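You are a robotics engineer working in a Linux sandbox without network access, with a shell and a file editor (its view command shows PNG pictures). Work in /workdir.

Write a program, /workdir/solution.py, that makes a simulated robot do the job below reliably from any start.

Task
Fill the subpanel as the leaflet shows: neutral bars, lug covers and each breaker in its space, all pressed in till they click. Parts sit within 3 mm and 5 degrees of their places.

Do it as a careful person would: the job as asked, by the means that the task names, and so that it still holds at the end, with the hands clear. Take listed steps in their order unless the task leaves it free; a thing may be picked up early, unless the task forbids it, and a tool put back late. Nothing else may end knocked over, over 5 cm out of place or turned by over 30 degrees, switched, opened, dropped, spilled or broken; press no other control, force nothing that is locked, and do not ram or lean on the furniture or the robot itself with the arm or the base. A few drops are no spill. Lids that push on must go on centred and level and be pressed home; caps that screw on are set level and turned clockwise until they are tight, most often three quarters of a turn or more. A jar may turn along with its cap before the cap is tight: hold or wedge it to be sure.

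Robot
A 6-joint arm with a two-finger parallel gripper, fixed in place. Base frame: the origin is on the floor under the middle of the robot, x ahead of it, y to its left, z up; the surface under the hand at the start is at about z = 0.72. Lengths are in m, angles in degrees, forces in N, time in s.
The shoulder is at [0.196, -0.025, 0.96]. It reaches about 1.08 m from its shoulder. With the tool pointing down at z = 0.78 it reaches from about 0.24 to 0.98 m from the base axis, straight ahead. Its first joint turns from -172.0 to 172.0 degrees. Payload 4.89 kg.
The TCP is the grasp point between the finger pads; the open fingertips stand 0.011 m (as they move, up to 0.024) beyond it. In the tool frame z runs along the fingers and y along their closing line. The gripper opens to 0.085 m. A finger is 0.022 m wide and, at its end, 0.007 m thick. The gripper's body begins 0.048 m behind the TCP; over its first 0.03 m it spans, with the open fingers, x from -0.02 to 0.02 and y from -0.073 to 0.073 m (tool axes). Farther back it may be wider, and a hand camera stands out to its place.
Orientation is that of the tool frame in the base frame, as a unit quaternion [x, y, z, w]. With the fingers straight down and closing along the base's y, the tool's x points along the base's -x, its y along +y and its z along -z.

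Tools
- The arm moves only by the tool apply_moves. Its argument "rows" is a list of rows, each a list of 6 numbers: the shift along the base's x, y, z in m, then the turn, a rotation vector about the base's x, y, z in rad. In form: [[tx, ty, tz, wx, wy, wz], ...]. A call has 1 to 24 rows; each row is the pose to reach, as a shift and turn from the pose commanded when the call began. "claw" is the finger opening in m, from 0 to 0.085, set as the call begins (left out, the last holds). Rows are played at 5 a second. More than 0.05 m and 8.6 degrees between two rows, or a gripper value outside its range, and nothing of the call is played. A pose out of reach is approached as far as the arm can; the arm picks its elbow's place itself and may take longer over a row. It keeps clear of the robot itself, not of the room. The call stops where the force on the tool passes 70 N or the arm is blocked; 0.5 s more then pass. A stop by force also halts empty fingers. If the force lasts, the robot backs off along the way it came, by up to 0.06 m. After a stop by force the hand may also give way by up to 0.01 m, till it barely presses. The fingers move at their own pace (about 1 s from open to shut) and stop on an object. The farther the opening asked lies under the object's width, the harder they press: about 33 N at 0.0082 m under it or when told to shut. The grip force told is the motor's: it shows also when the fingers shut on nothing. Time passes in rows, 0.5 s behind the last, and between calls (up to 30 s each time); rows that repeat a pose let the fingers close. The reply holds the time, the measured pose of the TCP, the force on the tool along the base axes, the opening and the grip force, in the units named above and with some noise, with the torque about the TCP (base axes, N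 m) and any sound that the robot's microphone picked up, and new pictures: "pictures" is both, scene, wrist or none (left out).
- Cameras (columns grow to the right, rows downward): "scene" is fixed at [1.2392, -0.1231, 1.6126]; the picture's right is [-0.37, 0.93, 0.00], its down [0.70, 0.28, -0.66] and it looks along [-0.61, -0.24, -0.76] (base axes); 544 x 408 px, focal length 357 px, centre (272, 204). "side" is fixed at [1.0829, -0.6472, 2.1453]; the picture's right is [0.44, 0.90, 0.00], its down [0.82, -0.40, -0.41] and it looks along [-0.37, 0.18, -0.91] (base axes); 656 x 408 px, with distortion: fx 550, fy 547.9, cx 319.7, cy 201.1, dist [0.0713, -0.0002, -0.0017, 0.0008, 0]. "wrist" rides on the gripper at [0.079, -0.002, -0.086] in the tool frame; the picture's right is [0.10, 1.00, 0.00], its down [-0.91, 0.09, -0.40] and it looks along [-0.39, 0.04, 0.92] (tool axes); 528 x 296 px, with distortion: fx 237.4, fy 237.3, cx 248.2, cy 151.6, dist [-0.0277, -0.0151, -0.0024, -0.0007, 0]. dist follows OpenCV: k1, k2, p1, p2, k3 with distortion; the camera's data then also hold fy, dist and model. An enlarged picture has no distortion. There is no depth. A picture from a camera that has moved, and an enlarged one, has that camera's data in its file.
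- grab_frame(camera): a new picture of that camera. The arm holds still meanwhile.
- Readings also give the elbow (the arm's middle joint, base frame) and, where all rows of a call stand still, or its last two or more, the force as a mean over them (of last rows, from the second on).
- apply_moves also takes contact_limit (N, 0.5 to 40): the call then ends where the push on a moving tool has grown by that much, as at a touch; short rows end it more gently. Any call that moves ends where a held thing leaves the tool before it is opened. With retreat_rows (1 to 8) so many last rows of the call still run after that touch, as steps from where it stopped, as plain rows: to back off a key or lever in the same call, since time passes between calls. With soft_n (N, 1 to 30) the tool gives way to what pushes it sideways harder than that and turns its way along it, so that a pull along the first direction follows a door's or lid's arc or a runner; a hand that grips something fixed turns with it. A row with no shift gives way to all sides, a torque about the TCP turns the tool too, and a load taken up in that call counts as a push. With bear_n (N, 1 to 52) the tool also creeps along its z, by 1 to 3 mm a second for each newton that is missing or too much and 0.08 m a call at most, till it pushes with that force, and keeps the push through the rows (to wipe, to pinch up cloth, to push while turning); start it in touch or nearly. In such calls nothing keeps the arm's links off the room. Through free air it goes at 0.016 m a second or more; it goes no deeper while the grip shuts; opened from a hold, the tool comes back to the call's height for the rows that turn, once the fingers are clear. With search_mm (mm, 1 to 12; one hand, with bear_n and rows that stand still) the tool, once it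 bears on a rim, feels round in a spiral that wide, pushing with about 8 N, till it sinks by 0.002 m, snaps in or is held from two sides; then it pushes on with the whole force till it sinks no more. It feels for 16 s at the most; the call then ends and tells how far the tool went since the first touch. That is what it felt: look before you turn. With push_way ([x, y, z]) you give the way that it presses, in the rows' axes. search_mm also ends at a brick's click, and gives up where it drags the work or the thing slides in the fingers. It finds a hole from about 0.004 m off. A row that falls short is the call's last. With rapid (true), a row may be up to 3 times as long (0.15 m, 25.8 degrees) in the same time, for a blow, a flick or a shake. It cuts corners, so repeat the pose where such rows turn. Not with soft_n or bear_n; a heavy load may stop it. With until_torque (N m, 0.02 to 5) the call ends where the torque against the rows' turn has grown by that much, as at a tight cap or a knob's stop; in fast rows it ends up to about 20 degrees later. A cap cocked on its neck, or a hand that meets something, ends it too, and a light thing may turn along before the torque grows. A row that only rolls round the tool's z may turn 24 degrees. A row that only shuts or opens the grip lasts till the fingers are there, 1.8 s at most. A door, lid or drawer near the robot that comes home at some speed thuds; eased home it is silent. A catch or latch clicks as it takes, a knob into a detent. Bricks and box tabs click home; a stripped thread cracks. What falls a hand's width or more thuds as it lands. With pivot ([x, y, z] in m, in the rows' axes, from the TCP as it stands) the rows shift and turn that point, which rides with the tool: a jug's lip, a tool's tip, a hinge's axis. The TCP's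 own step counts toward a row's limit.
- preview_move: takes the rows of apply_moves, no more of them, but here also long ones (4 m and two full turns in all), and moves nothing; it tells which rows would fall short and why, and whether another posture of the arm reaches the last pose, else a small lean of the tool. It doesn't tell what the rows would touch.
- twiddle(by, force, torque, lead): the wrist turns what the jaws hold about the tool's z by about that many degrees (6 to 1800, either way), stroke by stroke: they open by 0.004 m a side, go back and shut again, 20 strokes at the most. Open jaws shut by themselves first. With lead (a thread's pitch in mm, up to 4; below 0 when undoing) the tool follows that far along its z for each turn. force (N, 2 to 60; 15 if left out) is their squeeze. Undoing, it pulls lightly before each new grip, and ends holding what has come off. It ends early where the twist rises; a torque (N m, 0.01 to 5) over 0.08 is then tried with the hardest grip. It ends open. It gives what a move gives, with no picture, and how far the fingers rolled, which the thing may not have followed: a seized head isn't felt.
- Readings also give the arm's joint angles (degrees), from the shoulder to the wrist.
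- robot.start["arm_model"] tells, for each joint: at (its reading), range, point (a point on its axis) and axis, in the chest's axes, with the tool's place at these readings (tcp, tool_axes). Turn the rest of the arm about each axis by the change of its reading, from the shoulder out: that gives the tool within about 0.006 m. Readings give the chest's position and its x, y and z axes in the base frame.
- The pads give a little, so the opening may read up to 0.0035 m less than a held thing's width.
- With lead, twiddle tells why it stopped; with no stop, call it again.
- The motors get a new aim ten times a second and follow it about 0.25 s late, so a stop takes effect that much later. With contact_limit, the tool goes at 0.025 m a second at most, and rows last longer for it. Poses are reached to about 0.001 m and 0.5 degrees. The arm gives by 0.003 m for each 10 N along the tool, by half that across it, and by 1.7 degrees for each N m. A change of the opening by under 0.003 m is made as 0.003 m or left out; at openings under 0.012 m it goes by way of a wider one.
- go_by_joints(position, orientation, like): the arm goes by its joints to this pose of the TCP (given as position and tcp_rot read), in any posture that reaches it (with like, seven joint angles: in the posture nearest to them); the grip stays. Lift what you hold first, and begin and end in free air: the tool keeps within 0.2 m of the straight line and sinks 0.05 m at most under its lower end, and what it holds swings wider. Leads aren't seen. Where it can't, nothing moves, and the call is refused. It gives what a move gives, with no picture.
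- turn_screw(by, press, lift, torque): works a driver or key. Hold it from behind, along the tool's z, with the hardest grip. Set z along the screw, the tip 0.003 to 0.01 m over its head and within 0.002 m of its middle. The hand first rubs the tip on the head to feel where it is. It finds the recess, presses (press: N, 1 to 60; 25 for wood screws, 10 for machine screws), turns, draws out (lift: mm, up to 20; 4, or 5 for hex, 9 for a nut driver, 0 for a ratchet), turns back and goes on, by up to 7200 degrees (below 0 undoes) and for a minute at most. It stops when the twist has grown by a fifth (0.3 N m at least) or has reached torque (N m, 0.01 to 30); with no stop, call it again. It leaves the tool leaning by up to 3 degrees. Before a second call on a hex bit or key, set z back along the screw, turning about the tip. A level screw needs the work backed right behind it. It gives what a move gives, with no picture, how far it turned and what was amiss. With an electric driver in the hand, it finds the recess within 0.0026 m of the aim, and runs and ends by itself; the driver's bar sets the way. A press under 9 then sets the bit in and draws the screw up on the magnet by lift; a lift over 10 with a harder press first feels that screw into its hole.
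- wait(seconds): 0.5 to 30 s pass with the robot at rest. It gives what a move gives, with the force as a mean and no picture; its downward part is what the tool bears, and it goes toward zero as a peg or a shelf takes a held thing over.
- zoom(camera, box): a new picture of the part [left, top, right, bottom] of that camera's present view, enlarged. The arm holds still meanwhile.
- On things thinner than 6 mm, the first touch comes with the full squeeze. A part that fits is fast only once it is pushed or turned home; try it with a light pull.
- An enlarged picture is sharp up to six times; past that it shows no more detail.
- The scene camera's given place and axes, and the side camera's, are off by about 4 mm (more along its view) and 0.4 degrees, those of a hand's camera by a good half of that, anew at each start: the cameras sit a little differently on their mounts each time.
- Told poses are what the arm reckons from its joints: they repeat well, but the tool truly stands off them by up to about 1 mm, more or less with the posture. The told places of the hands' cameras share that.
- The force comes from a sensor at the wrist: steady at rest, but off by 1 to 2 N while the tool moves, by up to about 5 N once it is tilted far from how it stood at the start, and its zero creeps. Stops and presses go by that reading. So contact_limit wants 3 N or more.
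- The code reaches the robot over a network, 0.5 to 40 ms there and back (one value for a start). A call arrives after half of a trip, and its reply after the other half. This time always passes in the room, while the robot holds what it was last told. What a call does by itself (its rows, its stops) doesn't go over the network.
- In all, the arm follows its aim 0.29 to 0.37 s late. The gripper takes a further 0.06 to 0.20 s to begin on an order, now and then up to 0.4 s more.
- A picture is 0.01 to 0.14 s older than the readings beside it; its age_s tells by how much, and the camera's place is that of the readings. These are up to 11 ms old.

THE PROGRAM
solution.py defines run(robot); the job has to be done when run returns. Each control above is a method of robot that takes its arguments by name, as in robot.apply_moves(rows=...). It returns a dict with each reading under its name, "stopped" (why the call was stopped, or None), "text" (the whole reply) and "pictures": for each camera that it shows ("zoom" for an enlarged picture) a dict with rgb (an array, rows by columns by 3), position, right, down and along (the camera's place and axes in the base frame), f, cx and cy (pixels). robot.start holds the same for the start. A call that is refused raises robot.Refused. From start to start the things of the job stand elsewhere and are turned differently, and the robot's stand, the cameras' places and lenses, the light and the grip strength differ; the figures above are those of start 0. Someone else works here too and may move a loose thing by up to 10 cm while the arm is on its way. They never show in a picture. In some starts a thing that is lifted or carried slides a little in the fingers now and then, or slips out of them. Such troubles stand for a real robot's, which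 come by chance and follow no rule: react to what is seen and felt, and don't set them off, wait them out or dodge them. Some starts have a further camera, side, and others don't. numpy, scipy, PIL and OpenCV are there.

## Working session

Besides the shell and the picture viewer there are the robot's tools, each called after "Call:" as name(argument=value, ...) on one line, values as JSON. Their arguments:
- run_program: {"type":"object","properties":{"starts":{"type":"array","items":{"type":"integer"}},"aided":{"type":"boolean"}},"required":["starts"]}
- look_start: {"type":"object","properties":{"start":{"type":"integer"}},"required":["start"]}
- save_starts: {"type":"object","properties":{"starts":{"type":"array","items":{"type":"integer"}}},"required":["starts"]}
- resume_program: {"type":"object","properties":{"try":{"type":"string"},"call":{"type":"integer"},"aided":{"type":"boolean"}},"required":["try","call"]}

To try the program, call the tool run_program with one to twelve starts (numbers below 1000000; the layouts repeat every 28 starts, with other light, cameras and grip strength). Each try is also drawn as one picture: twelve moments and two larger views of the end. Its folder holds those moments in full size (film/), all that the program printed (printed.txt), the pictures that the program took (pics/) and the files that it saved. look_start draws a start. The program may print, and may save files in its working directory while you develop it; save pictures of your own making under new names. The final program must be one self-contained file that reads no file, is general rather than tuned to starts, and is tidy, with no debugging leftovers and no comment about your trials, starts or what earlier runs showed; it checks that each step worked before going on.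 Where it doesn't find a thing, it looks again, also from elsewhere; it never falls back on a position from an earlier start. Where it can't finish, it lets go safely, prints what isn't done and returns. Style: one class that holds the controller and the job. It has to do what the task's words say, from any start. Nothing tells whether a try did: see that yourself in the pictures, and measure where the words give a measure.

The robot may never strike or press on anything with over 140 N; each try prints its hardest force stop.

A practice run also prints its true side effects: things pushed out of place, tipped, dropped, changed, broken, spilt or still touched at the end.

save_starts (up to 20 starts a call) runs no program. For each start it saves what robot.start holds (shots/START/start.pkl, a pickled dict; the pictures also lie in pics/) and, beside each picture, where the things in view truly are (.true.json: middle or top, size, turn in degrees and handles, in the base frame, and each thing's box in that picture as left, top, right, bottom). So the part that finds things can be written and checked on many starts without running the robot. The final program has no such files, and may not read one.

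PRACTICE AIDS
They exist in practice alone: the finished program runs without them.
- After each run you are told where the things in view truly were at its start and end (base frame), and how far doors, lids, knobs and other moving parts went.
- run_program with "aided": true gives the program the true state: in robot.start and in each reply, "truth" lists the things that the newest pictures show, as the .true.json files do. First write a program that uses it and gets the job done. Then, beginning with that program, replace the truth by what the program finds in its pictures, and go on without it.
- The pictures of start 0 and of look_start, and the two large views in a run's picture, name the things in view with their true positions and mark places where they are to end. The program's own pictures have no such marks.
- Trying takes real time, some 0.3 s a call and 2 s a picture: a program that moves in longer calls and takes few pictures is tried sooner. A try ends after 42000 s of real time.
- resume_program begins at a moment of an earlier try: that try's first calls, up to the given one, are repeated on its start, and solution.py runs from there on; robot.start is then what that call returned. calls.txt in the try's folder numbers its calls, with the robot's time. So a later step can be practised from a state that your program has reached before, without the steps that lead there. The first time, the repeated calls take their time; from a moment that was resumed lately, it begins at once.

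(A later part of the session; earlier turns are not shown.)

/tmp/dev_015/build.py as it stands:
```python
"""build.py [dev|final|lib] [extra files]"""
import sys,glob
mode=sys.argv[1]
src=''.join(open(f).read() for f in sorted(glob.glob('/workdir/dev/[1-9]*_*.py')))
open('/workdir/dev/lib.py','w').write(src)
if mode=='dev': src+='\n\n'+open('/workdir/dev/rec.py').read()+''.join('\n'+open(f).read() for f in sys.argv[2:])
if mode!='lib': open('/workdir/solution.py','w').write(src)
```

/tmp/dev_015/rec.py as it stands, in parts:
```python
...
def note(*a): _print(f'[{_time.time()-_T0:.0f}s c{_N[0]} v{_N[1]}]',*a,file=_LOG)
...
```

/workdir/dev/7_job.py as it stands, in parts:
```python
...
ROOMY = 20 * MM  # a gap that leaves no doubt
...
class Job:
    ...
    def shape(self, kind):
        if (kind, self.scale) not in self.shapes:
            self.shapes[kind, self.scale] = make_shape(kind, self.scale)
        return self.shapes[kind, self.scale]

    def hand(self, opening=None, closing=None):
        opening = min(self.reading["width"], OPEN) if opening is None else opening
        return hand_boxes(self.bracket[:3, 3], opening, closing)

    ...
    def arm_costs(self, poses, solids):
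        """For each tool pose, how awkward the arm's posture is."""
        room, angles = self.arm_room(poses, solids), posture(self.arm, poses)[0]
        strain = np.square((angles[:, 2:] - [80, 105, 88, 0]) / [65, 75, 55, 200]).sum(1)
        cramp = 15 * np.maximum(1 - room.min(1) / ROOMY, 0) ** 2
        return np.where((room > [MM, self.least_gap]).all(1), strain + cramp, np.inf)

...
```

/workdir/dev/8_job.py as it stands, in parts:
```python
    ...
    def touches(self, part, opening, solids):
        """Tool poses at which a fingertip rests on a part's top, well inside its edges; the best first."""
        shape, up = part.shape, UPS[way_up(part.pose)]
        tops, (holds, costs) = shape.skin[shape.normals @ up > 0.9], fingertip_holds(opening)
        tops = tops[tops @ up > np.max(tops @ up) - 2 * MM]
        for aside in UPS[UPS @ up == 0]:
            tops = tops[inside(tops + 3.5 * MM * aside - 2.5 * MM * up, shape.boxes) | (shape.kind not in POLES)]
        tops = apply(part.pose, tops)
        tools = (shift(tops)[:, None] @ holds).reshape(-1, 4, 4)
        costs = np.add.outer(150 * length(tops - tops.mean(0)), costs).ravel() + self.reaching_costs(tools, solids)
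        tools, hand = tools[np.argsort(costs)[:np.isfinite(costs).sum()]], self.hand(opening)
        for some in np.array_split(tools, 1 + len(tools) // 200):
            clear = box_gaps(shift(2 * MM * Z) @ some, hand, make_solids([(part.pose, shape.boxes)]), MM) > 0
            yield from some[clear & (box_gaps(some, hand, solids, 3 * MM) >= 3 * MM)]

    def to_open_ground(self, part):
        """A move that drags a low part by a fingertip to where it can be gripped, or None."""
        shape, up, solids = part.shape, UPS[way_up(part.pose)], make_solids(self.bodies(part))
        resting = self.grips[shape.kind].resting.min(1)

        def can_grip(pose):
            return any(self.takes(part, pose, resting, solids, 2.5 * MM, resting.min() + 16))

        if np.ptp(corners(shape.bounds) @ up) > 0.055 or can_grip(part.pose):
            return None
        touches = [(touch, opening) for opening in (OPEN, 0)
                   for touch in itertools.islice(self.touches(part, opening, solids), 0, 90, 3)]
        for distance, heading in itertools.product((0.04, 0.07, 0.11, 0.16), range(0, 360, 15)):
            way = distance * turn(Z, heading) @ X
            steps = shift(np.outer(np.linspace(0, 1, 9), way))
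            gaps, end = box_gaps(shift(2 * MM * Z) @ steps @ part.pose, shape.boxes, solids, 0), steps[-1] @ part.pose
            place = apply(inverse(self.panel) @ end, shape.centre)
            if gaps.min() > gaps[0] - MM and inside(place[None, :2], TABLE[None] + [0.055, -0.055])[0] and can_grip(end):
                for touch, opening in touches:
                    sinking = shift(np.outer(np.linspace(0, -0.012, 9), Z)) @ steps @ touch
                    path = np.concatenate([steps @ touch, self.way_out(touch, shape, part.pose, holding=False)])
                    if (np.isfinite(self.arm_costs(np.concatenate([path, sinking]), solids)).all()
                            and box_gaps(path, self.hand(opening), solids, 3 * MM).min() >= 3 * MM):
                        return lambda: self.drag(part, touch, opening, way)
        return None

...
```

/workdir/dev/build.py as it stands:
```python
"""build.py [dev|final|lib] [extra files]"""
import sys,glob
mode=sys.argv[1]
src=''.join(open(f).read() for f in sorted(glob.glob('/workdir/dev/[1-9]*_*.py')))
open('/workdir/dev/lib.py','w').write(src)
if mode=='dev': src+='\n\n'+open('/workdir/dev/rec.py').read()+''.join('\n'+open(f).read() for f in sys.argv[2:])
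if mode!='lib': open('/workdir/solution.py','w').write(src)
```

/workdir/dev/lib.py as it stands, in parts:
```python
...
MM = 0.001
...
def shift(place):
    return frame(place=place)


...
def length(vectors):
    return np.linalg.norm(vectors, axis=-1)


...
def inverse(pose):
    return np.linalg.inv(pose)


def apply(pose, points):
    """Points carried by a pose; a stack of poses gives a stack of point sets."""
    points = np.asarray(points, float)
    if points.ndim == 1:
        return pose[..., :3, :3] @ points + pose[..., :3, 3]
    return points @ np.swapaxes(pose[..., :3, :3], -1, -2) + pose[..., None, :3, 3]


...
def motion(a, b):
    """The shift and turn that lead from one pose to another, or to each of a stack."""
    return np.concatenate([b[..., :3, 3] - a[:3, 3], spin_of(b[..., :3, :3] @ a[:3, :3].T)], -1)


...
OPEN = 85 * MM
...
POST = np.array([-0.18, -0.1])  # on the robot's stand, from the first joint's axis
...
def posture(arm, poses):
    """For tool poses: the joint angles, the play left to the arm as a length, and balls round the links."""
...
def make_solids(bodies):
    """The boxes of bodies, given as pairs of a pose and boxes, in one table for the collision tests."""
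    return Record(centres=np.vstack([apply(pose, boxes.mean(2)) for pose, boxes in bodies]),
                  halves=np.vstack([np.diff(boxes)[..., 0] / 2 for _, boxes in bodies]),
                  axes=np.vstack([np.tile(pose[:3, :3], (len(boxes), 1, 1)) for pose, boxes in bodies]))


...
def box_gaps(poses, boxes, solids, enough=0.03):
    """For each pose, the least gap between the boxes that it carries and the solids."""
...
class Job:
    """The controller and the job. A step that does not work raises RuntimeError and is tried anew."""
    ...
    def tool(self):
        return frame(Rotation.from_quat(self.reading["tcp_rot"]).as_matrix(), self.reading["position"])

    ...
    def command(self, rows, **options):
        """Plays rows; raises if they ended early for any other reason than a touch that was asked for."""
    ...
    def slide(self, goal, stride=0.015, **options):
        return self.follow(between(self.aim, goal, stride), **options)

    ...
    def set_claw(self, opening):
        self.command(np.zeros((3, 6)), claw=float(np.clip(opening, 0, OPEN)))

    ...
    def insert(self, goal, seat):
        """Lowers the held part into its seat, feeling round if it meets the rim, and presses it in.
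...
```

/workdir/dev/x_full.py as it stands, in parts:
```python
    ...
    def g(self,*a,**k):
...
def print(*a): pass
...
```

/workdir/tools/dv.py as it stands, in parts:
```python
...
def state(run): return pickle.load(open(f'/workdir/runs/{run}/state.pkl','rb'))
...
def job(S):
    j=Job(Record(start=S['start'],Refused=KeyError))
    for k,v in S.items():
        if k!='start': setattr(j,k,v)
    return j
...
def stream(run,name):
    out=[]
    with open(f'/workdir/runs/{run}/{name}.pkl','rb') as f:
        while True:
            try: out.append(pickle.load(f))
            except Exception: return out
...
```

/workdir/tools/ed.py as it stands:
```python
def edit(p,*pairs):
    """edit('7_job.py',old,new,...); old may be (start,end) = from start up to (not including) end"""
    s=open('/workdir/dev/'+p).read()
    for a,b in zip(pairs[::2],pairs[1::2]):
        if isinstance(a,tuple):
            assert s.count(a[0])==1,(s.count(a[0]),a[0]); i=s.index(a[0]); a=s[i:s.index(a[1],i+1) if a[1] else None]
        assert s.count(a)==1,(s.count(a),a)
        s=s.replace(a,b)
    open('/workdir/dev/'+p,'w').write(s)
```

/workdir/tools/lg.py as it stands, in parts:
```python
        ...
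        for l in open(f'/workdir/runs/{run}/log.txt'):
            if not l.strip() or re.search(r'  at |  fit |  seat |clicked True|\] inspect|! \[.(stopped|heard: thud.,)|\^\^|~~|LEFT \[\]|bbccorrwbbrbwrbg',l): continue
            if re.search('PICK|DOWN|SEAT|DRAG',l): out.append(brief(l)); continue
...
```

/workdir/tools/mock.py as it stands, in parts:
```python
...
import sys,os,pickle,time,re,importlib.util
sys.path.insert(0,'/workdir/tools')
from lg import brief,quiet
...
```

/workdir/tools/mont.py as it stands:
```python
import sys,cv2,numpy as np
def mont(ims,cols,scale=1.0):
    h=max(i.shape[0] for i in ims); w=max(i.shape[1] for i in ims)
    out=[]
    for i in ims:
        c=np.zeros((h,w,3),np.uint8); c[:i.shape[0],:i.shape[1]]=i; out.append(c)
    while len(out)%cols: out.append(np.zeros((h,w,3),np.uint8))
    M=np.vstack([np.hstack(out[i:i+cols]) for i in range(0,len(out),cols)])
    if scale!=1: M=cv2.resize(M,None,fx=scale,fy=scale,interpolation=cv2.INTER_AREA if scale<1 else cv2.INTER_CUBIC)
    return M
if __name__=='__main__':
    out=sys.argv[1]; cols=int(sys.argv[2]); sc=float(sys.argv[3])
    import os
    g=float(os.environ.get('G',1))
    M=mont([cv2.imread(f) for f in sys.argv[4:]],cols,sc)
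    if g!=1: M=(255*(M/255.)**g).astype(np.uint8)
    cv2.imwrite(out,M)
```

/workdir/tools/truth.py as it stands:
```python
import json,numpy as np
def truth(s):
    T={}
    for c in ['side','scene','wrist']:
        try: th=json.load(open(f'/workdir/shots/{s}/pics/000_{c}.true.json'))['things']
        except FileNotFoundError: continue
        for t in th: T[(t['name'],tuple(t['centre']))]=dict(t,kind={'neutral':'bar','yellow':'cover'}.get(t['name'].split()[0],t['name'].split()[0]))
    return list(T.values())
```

```bash
cd /workdir && cat > /tmp/e.py <<'EOF'
import sys; sys.path.insert(0,'/workdir/tools')
from ed import edit
edit('7_job.py',"cramp = 15 * np.maximum(1 - room.min(1) / ROOMY, 0) ** 2","cramp = 15 * np.maximum(1 - room.min(1) / ROOMY, 0) ** 2 + 2 * np.maximum(8 - room[:, 1] / MM, 0)")
edit('8_job.py',("        tools, hand = tools[np.argsort(costs)[:np.isf","    def to_open_ground"),
'''        order, hand = np.argsort(costs)[:np.isfinite(costs).sum()], self.hand(opening)
        for some in np.array_split(order, 1 + len(order) // 200):
            clear = box_gaps(shift(2 * MM * Z) @ tools[some], hand, make_solids([(part.pose, shape.boxes)]), MM) > 0
            for index in some[clear & (box_gaps(tools[some], hand, solids, 3 * MM) >= 3 * MM)]:
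                yield costs[index], tools[index], opening

''',
'''Tool poses at which a fingertip rests on a part's top, well inside its edges; the best first.''','''Costs, tool poses and openings with a fingertip on a part's top, well inside its edges; the cheapest first.''',
("        touches = [(touch, opening) for opening","        for distance, heading"),
"""        touches = sorted((touch for opening in (OPEN, 0)
                          for touch in itertools.islice(self.touches(part, opening, solids), 40)), key=lambda touch: touch[0])
""","for touch, opening in touches:","for _, touch, opening in touches:")
EOF
python3 /tmp/e.py && python3 dev/build.py dev dev/x_full.py && time (echo 2 5 9 25 | xargs -n1 -P2 python3 tools/mock.py | grep -o '^[0-9]* [0-9/]* [0-9]*s\|DRAG.\{1,90\}\|wh^0@-4.\{1,70\}')
```

```text
5 16/16 6s
DRAGwh85@-41,-15 by [4 70] off24L11g12 wh^0@-41,-8L15w42g19>^2@-50,18L75....
2 16/16 8s
DRAGwh85@-45,-14 by [-8 70] off30L20g13 wh^0@-45,-7L30w41g13>^0@-36,28L30 wh^0@-36,24L45w76+9>
9 16/16 7s
DRAGwh85@-43,-13 by [4 40] off30L20g15 wh^0@-43,-9L11w39g13>^0@-43,22L15 wh^0@-46,23L45w72+13>
25 16/16 6s
DRAGwh85@-42,-13 by [-45 54] off26L20 wh^0@-46,-8L15w41g15>^0@-43,24L15 wh^0@-47,24L45w74+11>^
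real	0m29.157s
user	0m53.216s
sys	0m1.337s
```

```bash
cd /workdir && cat > dev/x_chaos.py <<'EOF'
# ======== dev: let parts fall on purpose, to practise the recovery ========
_follow=Job.follow; _RNG=[None]
def _f(j,poses,**k):
    if _RNG[0] is None: _RNG[0]=np.random.default_rng(int(abs(j.bracket[0,3])*1e8)%9973)
    if j.held and getattr(j,'tag','')=='insert' and __import__('sys')._getframe(1).f_code.co_name=='travel' and _RNG[0].random()<.4:
        P=apply(inverse(j.panel),(poses@j.held.grip)[:,:3,3]); ok=np.flatnonzero((abs(P[:,0])<.23)&(abs(P[:,1])<.03))
        if len(ok):
            i=_RNG[0].choice(ok); _follow(j,poses[:i+1]); note('CHAOS',j.held.shape.kind[:2],(P[i]*1000).round())
            rows=motion(j.aim,poses[i:i+5]); j.command(rows,claw=min(OPEN,j.reading['width']+.02)); j.slide(shift(.02*Z)@j.aim); j.set_claw(0)
            raise RuntimeError('chaos')
    return _follow(j,poses,**k)
Job.follow=_f
EOF
sed -i "s/bbccorrwbbrbwrbg'/bbccorrwbbrbwrbg|ERR chaos'/" tools/lg.py; python3 dev/build.py dev dev/x_full.py dev/x_chaos.py
```

```text
(no output)
```

Call:
run_program(starts=[30,37,53,61], aided=true)

```text
start 30: the program ran to its end; ended at 7031 s after 3255 calls; force stops 4, the hardest at 92 N; side effects: none; picture: runs/021_start30/film.png
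truly, at the start (base frame, m): neutral bar middle [0.185, -0.674, 0.74], turned 3.0 degrees; neutral bar middle [0.619, -0.291, 0.74], turned -64.0 degrees; yellow lug cover middle [0.078, -0.764, 0.746], turned 168.0 degrees; yellow lug cover middle [0.673, -0.176, 0.746], turned 9.0 degrees; orange double breaker middle [0.236, -0.735, 0.768], turned -141.0 degrees; red breaker middle [0.731, -0.339, 0.768], turned -141.0 degrees; red breaker middle [0.18, -0.78, 0.768], turned -141.0 degrees; white breaker middle [0.191, -0.951, 0.747], turned -128.0 degrees; blue breaker middle [0.828, -0.404, 0.768], turned 39.0 degrees; blue breaker middle [0.138, -0.824, 0.768], turned -142.0 degrees; red breaker middle [0.269, -0.851, 0.768], turned -141.0 degrees; blue breaker middle [0.777, -0.301, 0.768], turned 39.0 degrees; white breaker middle [0.315, -0.814, 0.768], turned -141.0 degrees; red breaker middle [0.734, -0.478, 0.768], turned 39.0 degrees; blue breaker middle [0.781, -0.441, 0.768], turned -141.0 degrees; green double breaker middle [0.675, -0.383, 0.768], turned -141.0 degrees
truly, at the end (base frame, m): neutral bar middle [0.427, -0.671, 0.744], turned -140.0 degrees; neutral bar middle [0.442, -0.687, 0.787], turned -141.0 degrees; yellow lug cover middle [0.292, -0.578, 0.786], turned -51.0 degrees; yellow lug cover middle [0.35, -0.532, 0.786], turned -51.0 degrees; orange double breaker middle [0.337, -0.654, 0.79], turned 39.0 degrees; red breaker middle [0.524, -0.504, 0.79], turned 39.0 degrees; red breaker middle [0.386, -0.615, 0.79], turned 39.0 degrees; white breaker middle [0.504, -0.52, 0.79], turned 39.0 degrees; blue breaker middle [0.445, -0.567, 0.79], turned 39.0 degrees; blue breaker middle [0.425, -0.583, 0.79], turned 39.0 degrees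; red breaker middle [0.465, -0.552, 0.79], turned 39.0 degrees; blue breaker middle [0.484, -0.536, 0.79], turned 39.0 degrees; white breaker middle [0.406, -0.599, 0.79], turned 39.0 degrees; red breaker middle [0.366, -0.63, 0.79], turned 39.0 degrees; blue breaker middle [0.544, -0.488, 0.79], turned 39.0 degrees; green double breaker middle [0.573, -0.465, 0.79], turned 39.0 degrees
15 clicked

start 37: the program ran to its end; ended at 6649 s after 5154 calls; force stops 0; side effects: sp breaker11 is still touched; picture: runs/021_start37/film.png
truly, at the start (base frame, m): neutral bar middle [0.227, -0.573, 0.743], turned 85.0 degrees; neutral bar middle [0.621, -0.077, 0.74], turned -11.0 degrees; yellow lug cover middle [0.206, -0.66, 0.745], turned -62.0 degrees; yellow lug cover middle [0.503, -0.084, 0.733], turned 70.0 degrees; orange double breaker middle [0.317, -0.62, 0.767], turned -129.0 degrees; red breaker middle [0.274, -0.672, 0.767], turned 51.0 degrees; red breaker middle [0.698, -0.156, 0.767], turned -129.0 degrees; white breaker middle [0.31, -0.835, 0.743], turned -129.0 degrees; blue breaker middle [0.801, -0.197, 0.767], turned -129.0 degrees; blue breaker middle [0.145, -0.686, 0.746], turned -146.0 degrees; red breaker middle [0.37, -0.721, 0.767], turned 52.0 degrees; blue breaker middle [0.679, -0.25, 0.747], turned -34.0 degrees; white breaker middle [0.765, -0.241, 0.767], turned 51.0 degrees; red breaker middle [0.679, 0.014, 0.739], turned 51.0 degrees; blue breaker middle [0.406, -0.678, 0.767], turned 51.0 degrees; green double breaker middle [0.632, -0.176, 0.758], turned 53.0 degrees
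truly, at the end (base frame, m): neutral bar middle [0.499, -0.535, 0.785], turned 50.0 degrees; neutral bar middle [0.607, -0.404, 0.785], turned -129.0 degrees; yellow lug cover middle [0.339, -0.464, 0.783], turned 50.0 degrees; yellow lug cover middle [0.383, -0.409, 0.783], turned -39.0 degrees; orange double breaker middle [0.395, -0.526, 0.788], turned 51.0 degrees; red breaker middle [0.418, -0.498, 0.788], turned 51.0 degrees; red breaker middle [0.433, -0.479, 0.787], turned 51.0 degrees; white breaker middle [0.309, -0.835, 0.743], turned -129.0 degrees; blue breaker middle [0.464, -0.442, 0.788], turned 50.0 degrees; blue breaker middle [0.479, -0.423, 0.788], turned 51.0 degrees; red breaker middle [0.494, -0.405, 0.788], turned 51.0 degrees; blue breaker middle [0.685, -0.252, 0.746], turned 4.0 degrees; white breaker middle [0.448, -0.461, 0.787], turned 51.0 degrees; red breaker middle [0.68, 0.014, 0.739], turned 51.0 degrees; blue breaker middle [0.535, -0.339, 0.968], turned -119.0 degrees; green double breaker middle [0.633, -0.172, 0.758], turned 66.0 degrees
7 clicked

start 53: the program ran to its end; ended at 3088 s after 1648 calls; force stops 0; side effects: none; picture: runs/021_start53/film.png
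truly, at the start (base frame, m): neutral bar middle [0.377, -0.576, 0.743], turned -32.0 degrees; neutral bar middle [0.763, -0.137, 0.743], turned 169.0 degrees; yellow lug cover middle [0.312, -0.693, 0.746], turned -15.0 degrees; yellow lug cover middle [0.679, -0.078, 0.733], turned 77.0 degrees; orange double breaker middle [0.469, -0.635, 0.768], turned -130.0 degrees; red breaker middle [0.897, -0.292, 0.768], turned 50.0 degrees; red breaker middle [0.866, -0.158, 0.768], turned 50.0 degrees; white breaker middle [0.477, -0.835, 0.747], turned -130.0 degrees; blue breaker middle [0.456, -0.767, 0.768], turned 149.0 degrees; blue breaker middle [0.387, -0.733, 0.768], turned -130.0 degrees; red breaker middle [0.934, -0.247, 0.768], turned -130.0 degrees; blue breaker middle [0.972, -0.202, 0.768], turned -130.0 degrees; white breaker middle [0.561, -0.695, 0.768], turned 50.0 degrees; red breaker middle [0.801, -0.036, 0.747], turned -93.0 degrees; blue breaker middle [0.424, -0.689, 0.768], turned 50.0 degrees; green double breaker middle [0.821, -0.212, 0.768], turned -130.0 degrees
truly, at the end (base frame, m): neutral bar middle [0.657, -0.548, 0.786], turned -130.0 degrees; neutral bar middle [0.769, -0.414, 0.786], turned -130.0 degrees; yellow lug cover middle [0.492, -0.473, 0.785], turned 50.0 degrees; yellow lug cover middle [0.538, -0.417, 0.785], turned -129.0 degrees; orange double breaker middle [0.55, -0.537, 0.789], turned 50.0 degrees; red breaker middle [0.589, -0.49, 0.789], turned 50.0 degrees; red breaker middle [0.7, -0.357, 0.789], turned 50.0 degrees; white breaker middle [0.684, -0.376, 0.789], turned 50.0 degrees; blue breaker middle [0.715, -0.339, 0.79], turned 50.0 degrees; blue breaker middle [0.636, -0.434, 0.79], turned 50.0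 degrees; red breaker middle [0.652, -0.414, 0.789], turned 50.0 degrees; blue breaker middle [0.668, -0.395, 0.789], turned 50.0 degrees; white breaker middle [0.605, -0.471, 0.789], turned 50.0 degrees; red breaker middle [0.573, -0.509, 0.789], turned 50.0 degrees; blue breaker middle [0.621, -0.452, 0.79], turned 50.0 degrees; green double breaker middle [0.74, -0.31, 0.789], turned 50.0 degrees
16 clicked

start 61: the program ran to its end; ended at 2854 s after 1380 calls; force stops 0; side effects: none; picture: runs/021_start61/film.png
truly, at the start (base frame, m): neutral bar middle [0.239, -0.563, 0.743], turned 112.0 degrees; neutral bar middle [0.62, -0.137, 0.746], turned -11.0 degrees; yellow lug cover middle [0.201, -0.645, 0.749], turned 10.0 degrees; yellow lug cover middle [0.7, 0.004, 0.742], turned 100.0 degrees; orange double breaker middle [0.681, -0.208, 0.77], turned -131.0 degrees; red breaker middle [0.414, -0.673, 0.77], turned -131.0 degrees; red breaker middle [0.243, -0.707, 0.77], turned 49.0 degrees; white breaker middle [0.346, -0.83, 0.75], turned -108.0 degrees; blue breaker middle [0.376, -0.716, 0.77], turned -131.0 degrees; blue breaker middle [0.726, -0.157, 0.77], turned -131.0 degrees; red breaker middle [0.79, -0.245, 0.77], turned -131.0 degrees; blue breaker middle [0.752, -0.288, 0.77], turned -131.0 degrees; white breaker middle [0.606, -0.026, 0.746], turned 139.0 degrees; red breaker middle [0.763, -0.114, 0.77], turned 50.0 degrees; blue breaker middle [0.281, -0.664, 0.77], turned 49.0 degrees; green double breaker middle [0.326, -0.612, 0.77], turned -131.0 degrees
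truly, at the end (base frame, m): neutral bar middle [0.626, -0.404, 0.788], turned 49.0 degrees; neutral bar middle [0.513, -0.533, 0.788], turned -131.0 degrees; yellow lug cover middle [0.353, -0.455, 0.787], turned 48.0 degrees; yellow lug cover middle [0.4, -0.402, 0.787], turned 49.0 degrees; orange double breaker middle [0.408, -0.519, 0.791], turned 49.0 degrees; red breaker middle [0.432, -0.492, 0.792], turned 49.0 degrees; red breaker middle [0.448, -0.474, 0.792], turned 49.0 degrees; white breaker middle [0.543, -0.366, 0.792], turned 49.0 degrees; blue breaker middle [0.527, -0.383, 0.791], turned 49.0 degrees; blue breaker middle [0.496, -0.42, 0.792], turned 49.0 degrees; red breaker middle [0.511, -0.402, 0.792], turned 49.0 degrees; blue breaker middle [0.48, -0.438, 0.792], turned 49.0 degrees; white breaker middle [0.464, -0.456, 0.791], turned 48.0 degrees; red breaker middle [0.559, -0.347, 0.791], turned 50.0 degrees; blue breaker middle [0.575, -0.329, 0.792], turned 49.0 degrees; green double breaker middle [0.599, -0.302, 0.791], turned 49.0 degrees
16 clicked
```

```bash
cd /workdir && python3 tools/lg.py runs/021_*
```

```text
021_start30 {120/74 survey 16/16} ba^1@-28,7L15w18>^3@31,25L75 ba^3@31,24L75w12>SL15 {144/79 ERR row 21: SLIP; the commanded pose is now the measured on [<lambda> insert carry travel _f] [-46 -91 112]} {163/90 search 16/16} ba^1@29,10L15w18+12>^0@40,25L75 ba^0@41,26L30w12>^2@47,24L60 ba^2@47,24L15w12>SL15 {294/152 survey 14/15} {313/163 search 15/15} {392/211 survey 14/15} {425/233 search 15/15} {496/277 survey 14/15} {515/288 search 15/15} co^2@-42,7L15w27>SL15 co^2@40,16w27g19>S {550/296 CHAOS co [223 -0 88]} {551/296 ! [heard: thud] [1.0 -0.3 0.4]}... {734/378 CHAOS re [-167 -0 109]} {758/391 search 12/12} re^4@-19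,7L43w25>^2@47,24L45. {782/396 CHAOS re [80 0 109]} {806/409 search 12/12} re^0@1,-1L45w76+9>^2@51,6L45. {830/414 CHAOS re [-33 0 109]} {854/427 search 12/12} re^3@2,0L50w44+12>^2@-51,19L45. re^3@-7,0L48w44+6>^2@-51,5L44. {925/450 ERR row 10: SLIP; the commanded pose is now the measured on [<lambda> insert carry travel _f] [-282 1 172]}. re^2@47,24w44g16>S. {1249/632 search 11/11} re^0@5,0L45w76+9>^2@47,24L45 re^2@47,24w44g16>S {1298/650 search 11/11} re^3@-4,0L46w44+6>^2@47,24L45 re^2@47,24w44g15>S {1505/769 search 11/11} re^3@11,-1L45w76+9 {1511/770 ERR row 6: SLIP [<lambda> pick slide _f] [113 -6 102]} {1534/785 search 11/11} re^3@11,-1L46w76+9>^2@47,24L45 re^2@47,24w44g15>S wh^2@-26,-11w44g17>S {1590/796 CHAOS wh [-194 0 109]} {1620/812 search 10/10} wh^2@-19,0L7w44>S {1628/814 CHAOS wh [-196 0 109]} {1658/830 search 10/10}... {1730/844 CHAOS bl [126 0 109]} {1752/855 search 8/8} bl^0@10,0L31w44+12>^2@47,24L60 bl^2@38,-11w44g18>S re^2@-32,-11L15w25>^2@-51,6L14.. wh^0@7,20L27w76+9 {1979/942 survey 4/5} {2003/956 search 6/5} DRAGwh0@-45,-14 by [-8 70] off39L30g11 {2021/965 search 5/5} {2099/1015 survey 4/5} {2117/1026 search 5/5} wh^0@-47,-7L17w76+9g12>^0@-54,14L30 wh^0@-51,12L45w44g13 {2163/1047 search 5/5} wh^0@-50,11w76+9>^0@-50,26 wh^0@-47,24L45w76+9g17>^2@-51,7L45. {2200/1055 CHAOS wh [-165 0 109]} {2216/1063 search 4/5} {2294/1113 survey 3/5} {2319/1127 search 5/5} wh^1@-16,-9w41+12>^1@-53,22 wh^1@-51,19L45w25>^2@-51,19L45. re^0@-37,2L8w76+9>^0@-44,24 re^0@-47,24L45w76+9g19>^2@-51,7L45. bl^2@47,24w44g17>S {2475/1159 ERR row 1: FORCE 70 N [<lambda> inser {'v]ERRstoppedinrow:theh': 6, 'v]surveypartsofwh^@,': 6, 'v]searchpartsofwh^@,ba': 9, 'v]CHAOSre[]': 8, 'v]searchpartsofba^@,': 8, 'v]surveypartsof': 6}
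021_start37 {145/89 survey 16/16} ba^2@-28,10w11g17>S {172/95 -> clicked False} {172/95 PRESS HOME bar} {189/95 -> True True} ba^1@34,10L30w17+6>^0@41,23L60 ba^0@41,24L30w11>^2@40,24L60 ba^2@40,24L15w11>SL15 {245/107 -> clicked False} {245/107 PRESS HOME bar} {260/107 -> True True} co^2@-36,6L15w25>SL15 {286/113 -> clicked False} {286/113 PRESS HOME cover} {300/113 -> True True} co^3@26,19L30w25+12>^3@42,24L30 co^3@41,24L60w25>SL31 {325/118 CHAOS co [-7 26 105]} {352/133 search 13/13} co^2@4,0w25>Sg18 {377/139 PRESS HOME cover}. {399/141 ERR row 8: SLIP [<lambda> insert carry travel _f] [-267 1 143]} {424/158 search 12/12}. {434/160 CHAOS or [-195 -0 85]} {468/180 search 12/12} or^3@-13,0L12w72+13>^3@-43,21L14 or^3@-46,23L30w72+13 {484/183 ! [REACH row 12 (row 12: the arm would meet the robots body; short by ] [-0.8 -0.9 0.3]} {484/183 ERR a pose was out of reach [<lambda> pick approach travel _f] [-471 236 102]} {485/183 ! [REACH row 1 (row 1: the arm would meet the robots body; short by 0.] [-0.8 -0.8 0.4]} {486/183 ! [REACH row 1 (row 1: the arm would meet the robots body; short by 0.] [-0.8 -0.6 0.3]} or^3@-46,23L45w72+13 {489/183 ERR a pose was out of reach [<lambda> pick approach travel _f] [-447 223 119]} or^3@-46,23L30w72+13 {494/183 ERR a pose was out of reach [<lambda> pick approach travel _f] [-432 216 127]} or^3@-46,23L45w72+13 or^3@-46,23L45w72+13 or^3@-46,23L45w72+13 or^3@-46,23L30w72+13 or^3@-46,23L45w72+13 or^3@-46,23L45w72+13 or^3@-46,23L45w72+13 or^3@-46,23L45w72+13 or^3@-46,23L45w72+13 or^3@-46,23L45w72+13 or^3@-46,23L45w72+13 or^3@-46,23L45w72+13 or^3@-46,23L45w72+13 or^3@-46,23L45w72+13 or^3@-46,23L45w72+13 or^3@-46,23L45w72+13 or^3@-46,23L45w72+13 or^3@-46,23L45w72+13 or^3@-46,23L45w72+13 or^3@-46,23L45w72+13 or^3@-46,23L45w72+13 or^3@-46,23L45w72+13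 or^3@-46,23L45w72+13 or^3@-46,23L45w72+13 or^3@-46,23w72+13 {625/185 ERR the part does not sit in the fingers as it should [<lambda> pick measure_grip] [-459 227 106]} {626/185 PUT AWAY} {655/199 search 12/12} or^3@-46,23w72+13 {683/214 search 12/12} or^3@-39,27L15w39>^3@-43,22L15 or^3@-46,23L45w72+13>^2@-50,18L45.. re^2@-31,-10w42g16>S {774/234 CHAOS re [-121 -0 104]} {809/254 search 10/10} re^0@-2,-2L13w {'v]>clickedFalse': 4, 'v]>TrueTrue': 4, 'v]ERRstoppedinrow:theh': 4, 'v]!["outofreach,approa': 885, 'v]ERRaposewasoutofreac': 27, 'v]PUTAWAY': 936, 'v]CHAOSbl[]': 5, 'v]ERRthereisnoroomtopu': 932, "v]!['outofreach,approa": 2600}
021_start53 {119/77 survey 16/16}.. co^2@-42,8L15w26+12>SL15 co^3@28,19L15w26>^3@47,25L15 co^3@46,24L45w26>^2@47,24L45 co^2@47,24L15w26>SL15.. {282/115 CHAOS re [163 -0 107]} {304/126 search 10/11} {394/179 survey 10/11} {421/195 search 10/11} {433/203 search 10/11} {457/217 search 12/11} ba^5@2,-12L28w12 ba^5@2,-12L28w12 {472/222 ERR the fingers did not close on the part [<lambda> pick] [31 -124 69]} {485/230 search 11/11} re^2@17,0L15w74+11>^2@46,24L30 re^2@46,24w43g15>S {507/235 CHAOS re [-70 0 107]} {529/246 search 11/11} re^2@-9,0L19w74+6>^2@-46,24L15. {550/251 CHAOS re [-146 -0 107]} {647/309 survey 10/11} re^0@39,12L30w74+11g18>^2@46,24L60 re^2@46,24w43g15>S re^2@26,-11L15w24+12>^2@46,24L15 re^2@46,24w43g15>S wh^2@-26,-10w43g13>S.. re^2@32,-10L15w24+12>^2@46,24L15 re^2@46,24w43g14>S bl^2@37,-10L15w24g15>^2@46,24L15 bl^2@46,24w43g14>S DRAGwh85@-42,-13 by [-45 54] off26L20 {1099/502 search 3/4} {1173/549 survey 3/4} {1191/563 search 3/4} {1205/573 search 3/4} wh^0@-47,-8L15w41+12g14>^0@-43,24L15 wh^0@-47,24L45w74+11>^2@-46,24L45. {1467/726 survey 2/3} {1491/743 search 3/3} re^0@-17,-7L26w41>^0@-48,26L15 re^0@-46,24L45w74+11>^2@-47,24L45.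 bl^2@-38,-7w43g12>S. {1585/763 CHAOS gr [151 -0 99]} {1607/774 search 1/1} gr^2@15,0L14w43>S {1648/788 END 2463.5039110183716 t 3088.1} {'v]searchpartsofre^@,wh': 16, 'v]searchpartsofwh^@,': 13}
021_start61 {125/78 survey 16/16}. {134/80 CHAOS ba [184 -0 85]} {156/91 search 16/16} ba^2@11,0L30w11+12>SL30 {181/97 -> clicked False} {181/97 PRESS HOME bar} {194/97 -> True True} ba^4@-28,9w17>^4@-50,20 ba^4@-50,19L15w17>^3@-34,25L75 ba^3@-34,24L60w11g18>SL30 {229/105 CHAOS ba [-6 0 85]} {251/116 search 15/15} ba^2@0,0L15w11>SL15 {259/118 CHAOS ba [86 0 85]} {281/129 search 15/15} ba^2@8,0L30w11>SL30 {319/145 search 15/15}. {345/151 -> clicked False} {345/151 PRESS HOME bar} {362/151 -> True True} co^2@-37,7L15w26+6>SL15 co^2@44,12L30w26+6>Sg19. {417/165 CHAOS or [111 -0 85]} {435/175 search 11/12} {522/232 survey 11/12} {534/240 search 11/12} {548/250 search 11/12} {570/265 search 12/12} or^2@11,0L17w42>S.. wh^0@35,17L37w72+13>^0@44,20L30 wh^0@45,23L30w72+13>^2@45,23L60. {682/291 CHAOS wh [62 0 105]} wh^2@5,0L13w42>S. {742/312 CHAOS bl [-33 0 97]} {764/323 search 8/8} bl^2@-3,0L14w42>S {773/325 CHAOS bl [-33 0 97]} {795/336 search 8/8} bl^3@0,0L23w42+6>^2@45,23L74. {819/341 CHAOS bl [-52 -0 105]} {848/355 search 8/8} bl^3@0,0L9w72+13>^3@-53,20L15... {924/372 CHAOS re [91 0 105]} {947/383 search 6/6} re^3@14,0L29w42+6>^2@40,20L75. {971/388 CHAOS re [91 0 105]} {994/399 search 6/6} re^3@14,0L31w72+13>^2@50,13L60 re^2@40,20w42g14>S {1017/404 CHAOS re [15 -0 105]} {1051/421 search 6/6} re^2@1,0L22w42>S re^3@6,0L47w42+6>^2@40,20L45 re^2@40,20w42+6g13>S. DRAGwh85@-42,-15 by [4 70] off20L20g14 {1177/467 search 4/4} wh^0@-41,-8L15w42g14>^2@45,23L75.. bl^3@-50,19L30w72+13 bl^3@-50,19L30w72+13>^2@-50,12L59. {1297/502 search 2/2} bl^3@13,0L47w72+13>^2@45,23L45.. {1380/525 END 2349.318078517914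 t 2853.9} {'v]CHAOSba[]': 4, 'v]searchpartsofwh^@,wh': 4, 'v]CHAOSbl[]': 4, 'v]CHAOSre[]': 4, 'v]searchpartsofwh^@,bl': 4}
```

```bash
cd /workdir && grep -n "c48[0-9] \|c49[0-5] \|c62[0-6] " runs/021_start37/log.txt | cut -c1-190 | head -24; grep -n "PICK\|CHAOS\|SEAT\|DOWN\|SLIP\|left the" runs/021_start37/log.txt | tail -8 | cut -c1-150; grep -n -m3 -B6 "no room" runs/021_start37/log.txt | cut -c1-200 | head -30
```

```text
197:[1032s c482 v183] PICK orange up 3 [-465.  232.   10.] lean 30 w72+13 gap 30
198:[1034s c484 v183]    ! ["out of reach, approached as far as the arm can: row 12 (row 12: the arm would meet the robot's body; short by "] [-0.8, -0.9, 0.3]
199:[1034s c484 v183] ERR a pose was out of reach ['<lambda>', 'pick', 'approach', 'travel', '_f', '_c'] [-471.  236.  102.]
200:[1035s c485 v183]    ! ["out of reach, approached as far as the arm can: row 1 (row 1: the arm would meet the robot's body; short by 0."] [-0.8, -0.8, 0.4]
201:[1035s c486 v183]    ! ["out of reach, approached as far as the arm can: row 1 (row 1: the arm would meet the robot's body; short by 0."] [-0.8, -0.6, 0.3]
202:[1036s c487 v183] PICK orange up 3 [-465.  232.   10.] lean 45 w72+13 gap 30
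203:[1038s c489 v183]    ! ["out of reach, approached as far as the arm can: row 7 (row 7: the arm would meet the robot's body; short by 0."] [-1.0, -0.6, -0.1]
204:[1038s c489 v183] ERR a pose was out of reach ['<lambda>', 'pick', 'approach', 'travel', '_f', '_c'] [-447.  223.  119.]
205:[1038s c490 v183]    ! ["out of reach, approached as far as the arm can: row 1 (row 1: the arm would meet the robot's body; short by 0."] [-1.0, -0.7, 0.1]
206:[1039s c491 v183]    ! ["out of reach, approached as far as the arm can: row 1 (row 1: the arm would meet the robot's body; short by 0."] [-1.0, -0.5, 0.2]
207:[1040s c492 v183] PICK orange up 3 [-465.  232.   10.] lean 30 w72+13 gap 30
208:[1041s c494 v183]    ! ["out of reach, approached as far as the arm can: row 3 (row 3: the arm would meet the robot's body; short by 0."] [-1.0, -0.5, 0.3]
209:[1041s c494 v183] ERR a pose was out of reach ['<lambda>', 'pick', 'approach', 'travel', '_f', '_c'] [-432.  216.  127.]
210:[1042s c495 v183]    ! ["out of reach, approached as far as the arm can: row 1 (row 1: the arm would meet the robot's body; short by 0."] [-1.0, -0.5, 0.3]
333:[1134s c621 v184]     fit approach orange sup 0.62 p0.98 n172 (-0.0 0.8 0.0|0.1 0.0 -0.0) w85.1 true [0.6 0.  1.6]
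334:[1141s c625 v185]     fit measure_grip orange sup 0.37 p0.32 n86 (-4.3 0.2 0.8|0.1 1.2 0.0) w71.5 true [37.3  0.   1.7]
335:[1141s c625 v185] ERR the part does not sit in the fingers as it should ['<lambda>', 'pick', 'measure_grip'] [-459.  227.  106.]
336:[1142s c626 v185] PUT AWAY
611:[2977s c1440 v503] SEAT lean 1 gap 30
612:[2985s c1442 v503] CHAOS bl [-81.  -0. 104.]
623:[3314s c1579 v588] PICK blue up 3 [-33. -46.  66.] lean 30 w39+20 gap 30
626:[3325s c1586 v590] DOWN up 3 [-434.  229.   -2.] lean 16 gap 30
628:[3342s c1593 v591] PICK blue up 3 [-465.  232.   -2.] lean 45 w72+13 gap 30
631:[3355s c1601 v593] DOWN up 2 [-500.  182.  -14.] lean 45 gap 30
633:[3366s c1605 v594]    ! ['stopped in row 6: the held thing left the tool; the commanded pose is now the measured one'] [-1.8, -1.3, 0.8]
634:[3366s c1605 v594] ERR stopped in row 6: the held thing left the tool; the commanded pose is now the measured one ['<lambda>', 'set_down', 'obstru
630-[3355s c1601 v593]     fit measure_grip blue sup 0.82 p0.99 n73 (-0.0 0.0 0.4|0.0 -0.1 -0.0) w71.5 true [ 1.  -1.   0.4]
631-[3355s c1601 v593] DOWN up 2 [-500.  182.  -14.] lean 45 gap 30
632-[3363s c1604 v594]     fit measure_grip blue sup 0.82 p0.00 n73 (-0.1 0.1 0.5|-0.0 -0.2 0.0) w71.5 true [ 0.2  0.3 -0.8]
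633-[3366s c1605 v594]    ! ['stopped in row 6: the held thing left the tool; the commanded pose is now the measured one'] [-1.8, -1.3, 0.8]
634-[3366s c1605 v594] ERR stopped in row 6: the held thing left the tool; the commanded pose is now the measured one ['<lambda>', 'set_down', 'obstructed', '<genexpr>', 'slide', '_f', '_c'] [-509.  1
635-[3369s c1606 v594] PUT AWAY
636:[3369s c1606 v594] ERR there is no room to put the part down ['put_away'] [-508.  188.  133.]
637-[3370s c1607 v594] PUT AWAY
638:[3371s c1607 v594] ERR there is no room to put the part down ['put_away'] [-508.  187.  148.]
639-[3372s c1608 v594] PUT AWAY
640:[3373s c1608 v594] ERR there is no room to put the part down ['put_away'] [-508.  188.  162.]
```

```bash
cd /workdir && cat > /tmp/a.py <<'EOF'
import sys; sys.path.insert(0,'/workdir/tools')
from dv import *
run='021_start37'; j=job(state(run)); last=None
for d in stream(run,'snaps'):
    if 482<=d['call']<=620:
        j.reading=d['reading']; a,play,B,r=posture(j.arm,j.tool[None]); g=length((B[0]-j.arm.origin)[:,:2]-POST)-r
        if last is None or length(motion(last,j.tool))>.01: print(d['call'],a[0].round(),np.round(d['reading']['joint angles']),'play %.0f'%(play[0]*1000),'post %.0f'%(g.min()*1000),g.argmin(),(j.tool[:3,3]*1000).round())
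        last=j.tool
        if d['call']==487: print((B[0]*1000).round()[[9,12,15,20,24,25,26,27,28,29,30,31]].tolist(), j.arm)
EOF
python3 /tmp/a.py; ls runs/021_start37/film
```

```text
482 [-102.   30.  103.  139.  102. -117.] [-102.   30.    0.  103.  139.  102. -117.] play 18 post 112 15 [  17. -626.  837.]
487 [-111.   31.   92.  109.   74. -130.] [-111.   31.    0.   92.  109.   74. -130.] play -6 post 88 15 [  34. -616.  854.]
[[116.0, -236.0, 1286.0], [61.0, -242.0, 1330.0], [-68.0, -236.0, 1292.0], [-92.0, -388.0, 1192.0], [-140.0, -509.0, 1105.0], [-158.0, -502.0, 1105.0], [-98.0, -525.0, 1105.0], [-56.0, -542.0, 1105.0], [-15.0, -558.0, 1105.0], [-33.0, -603.0, 1092.0], [-8.0, -540.0, 1110.0], [-57.0, -651.0, 1097.0]] namespace(origin=array([0.06, 0.  , 0.96]), upper=np.float64(0.4249616674479641), fore=np.float64(0.39203844219255485), aside=np.float64(0.13402856), wrist=np.float64(0.10005441999999999), hand=np.float64(0.24206767))
492 [-111.   30.   92.  105.   71.  -98.] [-111.   30.    0.   92.  105.   71.  -98.] play -10 post 84 15 [  58. -606.  869.]
497 [-110.   28.   94.  104.   70. -104.] [-110.   28.    0.   94.  104.   70. -104.] play -15 post 79 15 [  73. -599.  877.]
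502 [-110.   28.   95.  102.   67. -110.] [-110.   28.    0.   95.  102.   67. -110.] play -17 post 77 15 [  90. -591.  885.]
507 [-110.   27.   95.  100.   65.  -80.] [-110.   27.    0.   95.  100.   65.  -80.] play -17 post 77 15 [ 103. -586.  890.]
512 [-110.   27.   95.   98.   63.  -91.] [-110.   27.    0.   95.   98.   63.  -91.] play -19 post 75 15 [ 114. -581.  895.]
517 [-109.   26.   96.   99.   63.  -98.] [-109.   26.    0.   96.  100.   63.  -98.] play -22 post 72 15 [ 117. -578.  898.]
522 [-109.   26.   96.   98.   62.  -70.] [-109.   26.    0.   96.   98.   62.  -70.] play -22 post 72 15 [ 125. -576.  901.]
527 [-109.   26.   96.   97.   60.  -83.] [-109.   26.    0.   96.   97.   60.  -83.] play -23 post 71 15 [ 130. -574.  903.]
532 [-109.   25.   97.   96.   59.  -60.] [-109.   25.    0.   97.   96.   59.  -60.] play -23 post 71 15 [ 138. -570.  906.]
537 [-109.   25.   97.   96.   58.  -73.] [-109.   25.    0.   97.   96.   58.  -73.] play -24 post 70 15 [ 142. -568.  908.]
542 [-109.   25.   97.   95.   58.  -52.] [-109.   25.    0.   97.   95.   58.  -52.] play -23 post 71 15 [ 147. -566.  911.]
547 [-109.   25.   97.   95.   57.  -67.] [-109.   25.    0.   98.   95.   57.  -67.] play -25 post 69 15 [ 150. -565.  912.]
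552 [-108.   24.   98.   95.   57.  -51.] [-108.   24.    0.   98.   95.   57.  -50.] play -26 post 68 15 [ 155. -562.  916.]
557 [-108.   24.   98.   94.   56.  -62.] [-108.   24.    0.   98.   94.   56.  -62.] play -26 post 68 15 [ 160. -560.  920.]
562 [-108.   23.   98.   94.   56.  -46.] [-108.   23.    0.   98.   94.   56.  -46.] play -27 post 67 15 [ 162. -558.  922.]
567 [-108.   23.   98.   94.   56.  -58.] [-108.   23.    0.   98.   94.   56.  -58.] play -28 post 66 15 [ 166. -556.  925.]
572 [-108.   23.   98.   94.   55.  -38.] [-108.   23.    0.   98.   94.   55.  -38.] play -27 post 67 15 [ 165. -558.  924.]
577 [-108.   23.   98.   94.   55.  -55.] [-108.   23.    0.   98.   94.   55.  -55.] play -27 post 67 15 [ 165. -558.  923.]
582 [-108.   23.   98.   93.   55.  -39.] [-108.   23.    0.   98.   94.   55.  -39.] play -27 post 67 15 [ 167. -557.  925.]
587 [-108.   23.   99.   93.   55.  -53.] [-108.   23.    0.   99.   93.   55.  -53.] play -28 post 66 15 [ 170. -555.  927.]
592 [-108.   22.   99.   94.   54.  -38.] [-108.   22.    0.   99.   94.   54.  -38.] play -29 post 65 15 [ 172. -554.  929.]
597 [-107.   22.   99.   94.   55.  -52.] [-107.   22.    0.   99.   94.   55.  -52.] play -29 post 65 15 [ 174. -553.  930.]
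602 [-107.   22.   99.   93.   55.  -37.] [-107.   22.    0.   99.   93.   54.  -37.] play -29 post 65 15 [ 175. -552.  932.]
607 [-107.   22.   99.   94.   54.  -51.] [-107.   22.    0.   99.   94.   54.  -51.] play -30 post 64 15 [ 176. -551.  933.]
612 [-107.   22.   99.   93.   54.  -36.] [-107.   22.    0.   99.   93.   54.  -36.] play -30 post 64 15 [ 177. -551.  934.]
617 [-107.   22.   99.   93.   54.  -50.] [-107.   22.    0.   99.   93.   54.  -50.] play -30 post 64 15 [ 178. -550.  934.]
00_0s.png
01_97s.png
02_290s.png
03_573s.png
04_1126s.png
05_1565s.png
06_2415s.png
07_3318s.png
08_4075s.png
09_4755s.png
10_5843s.png
11_6649s.png
```

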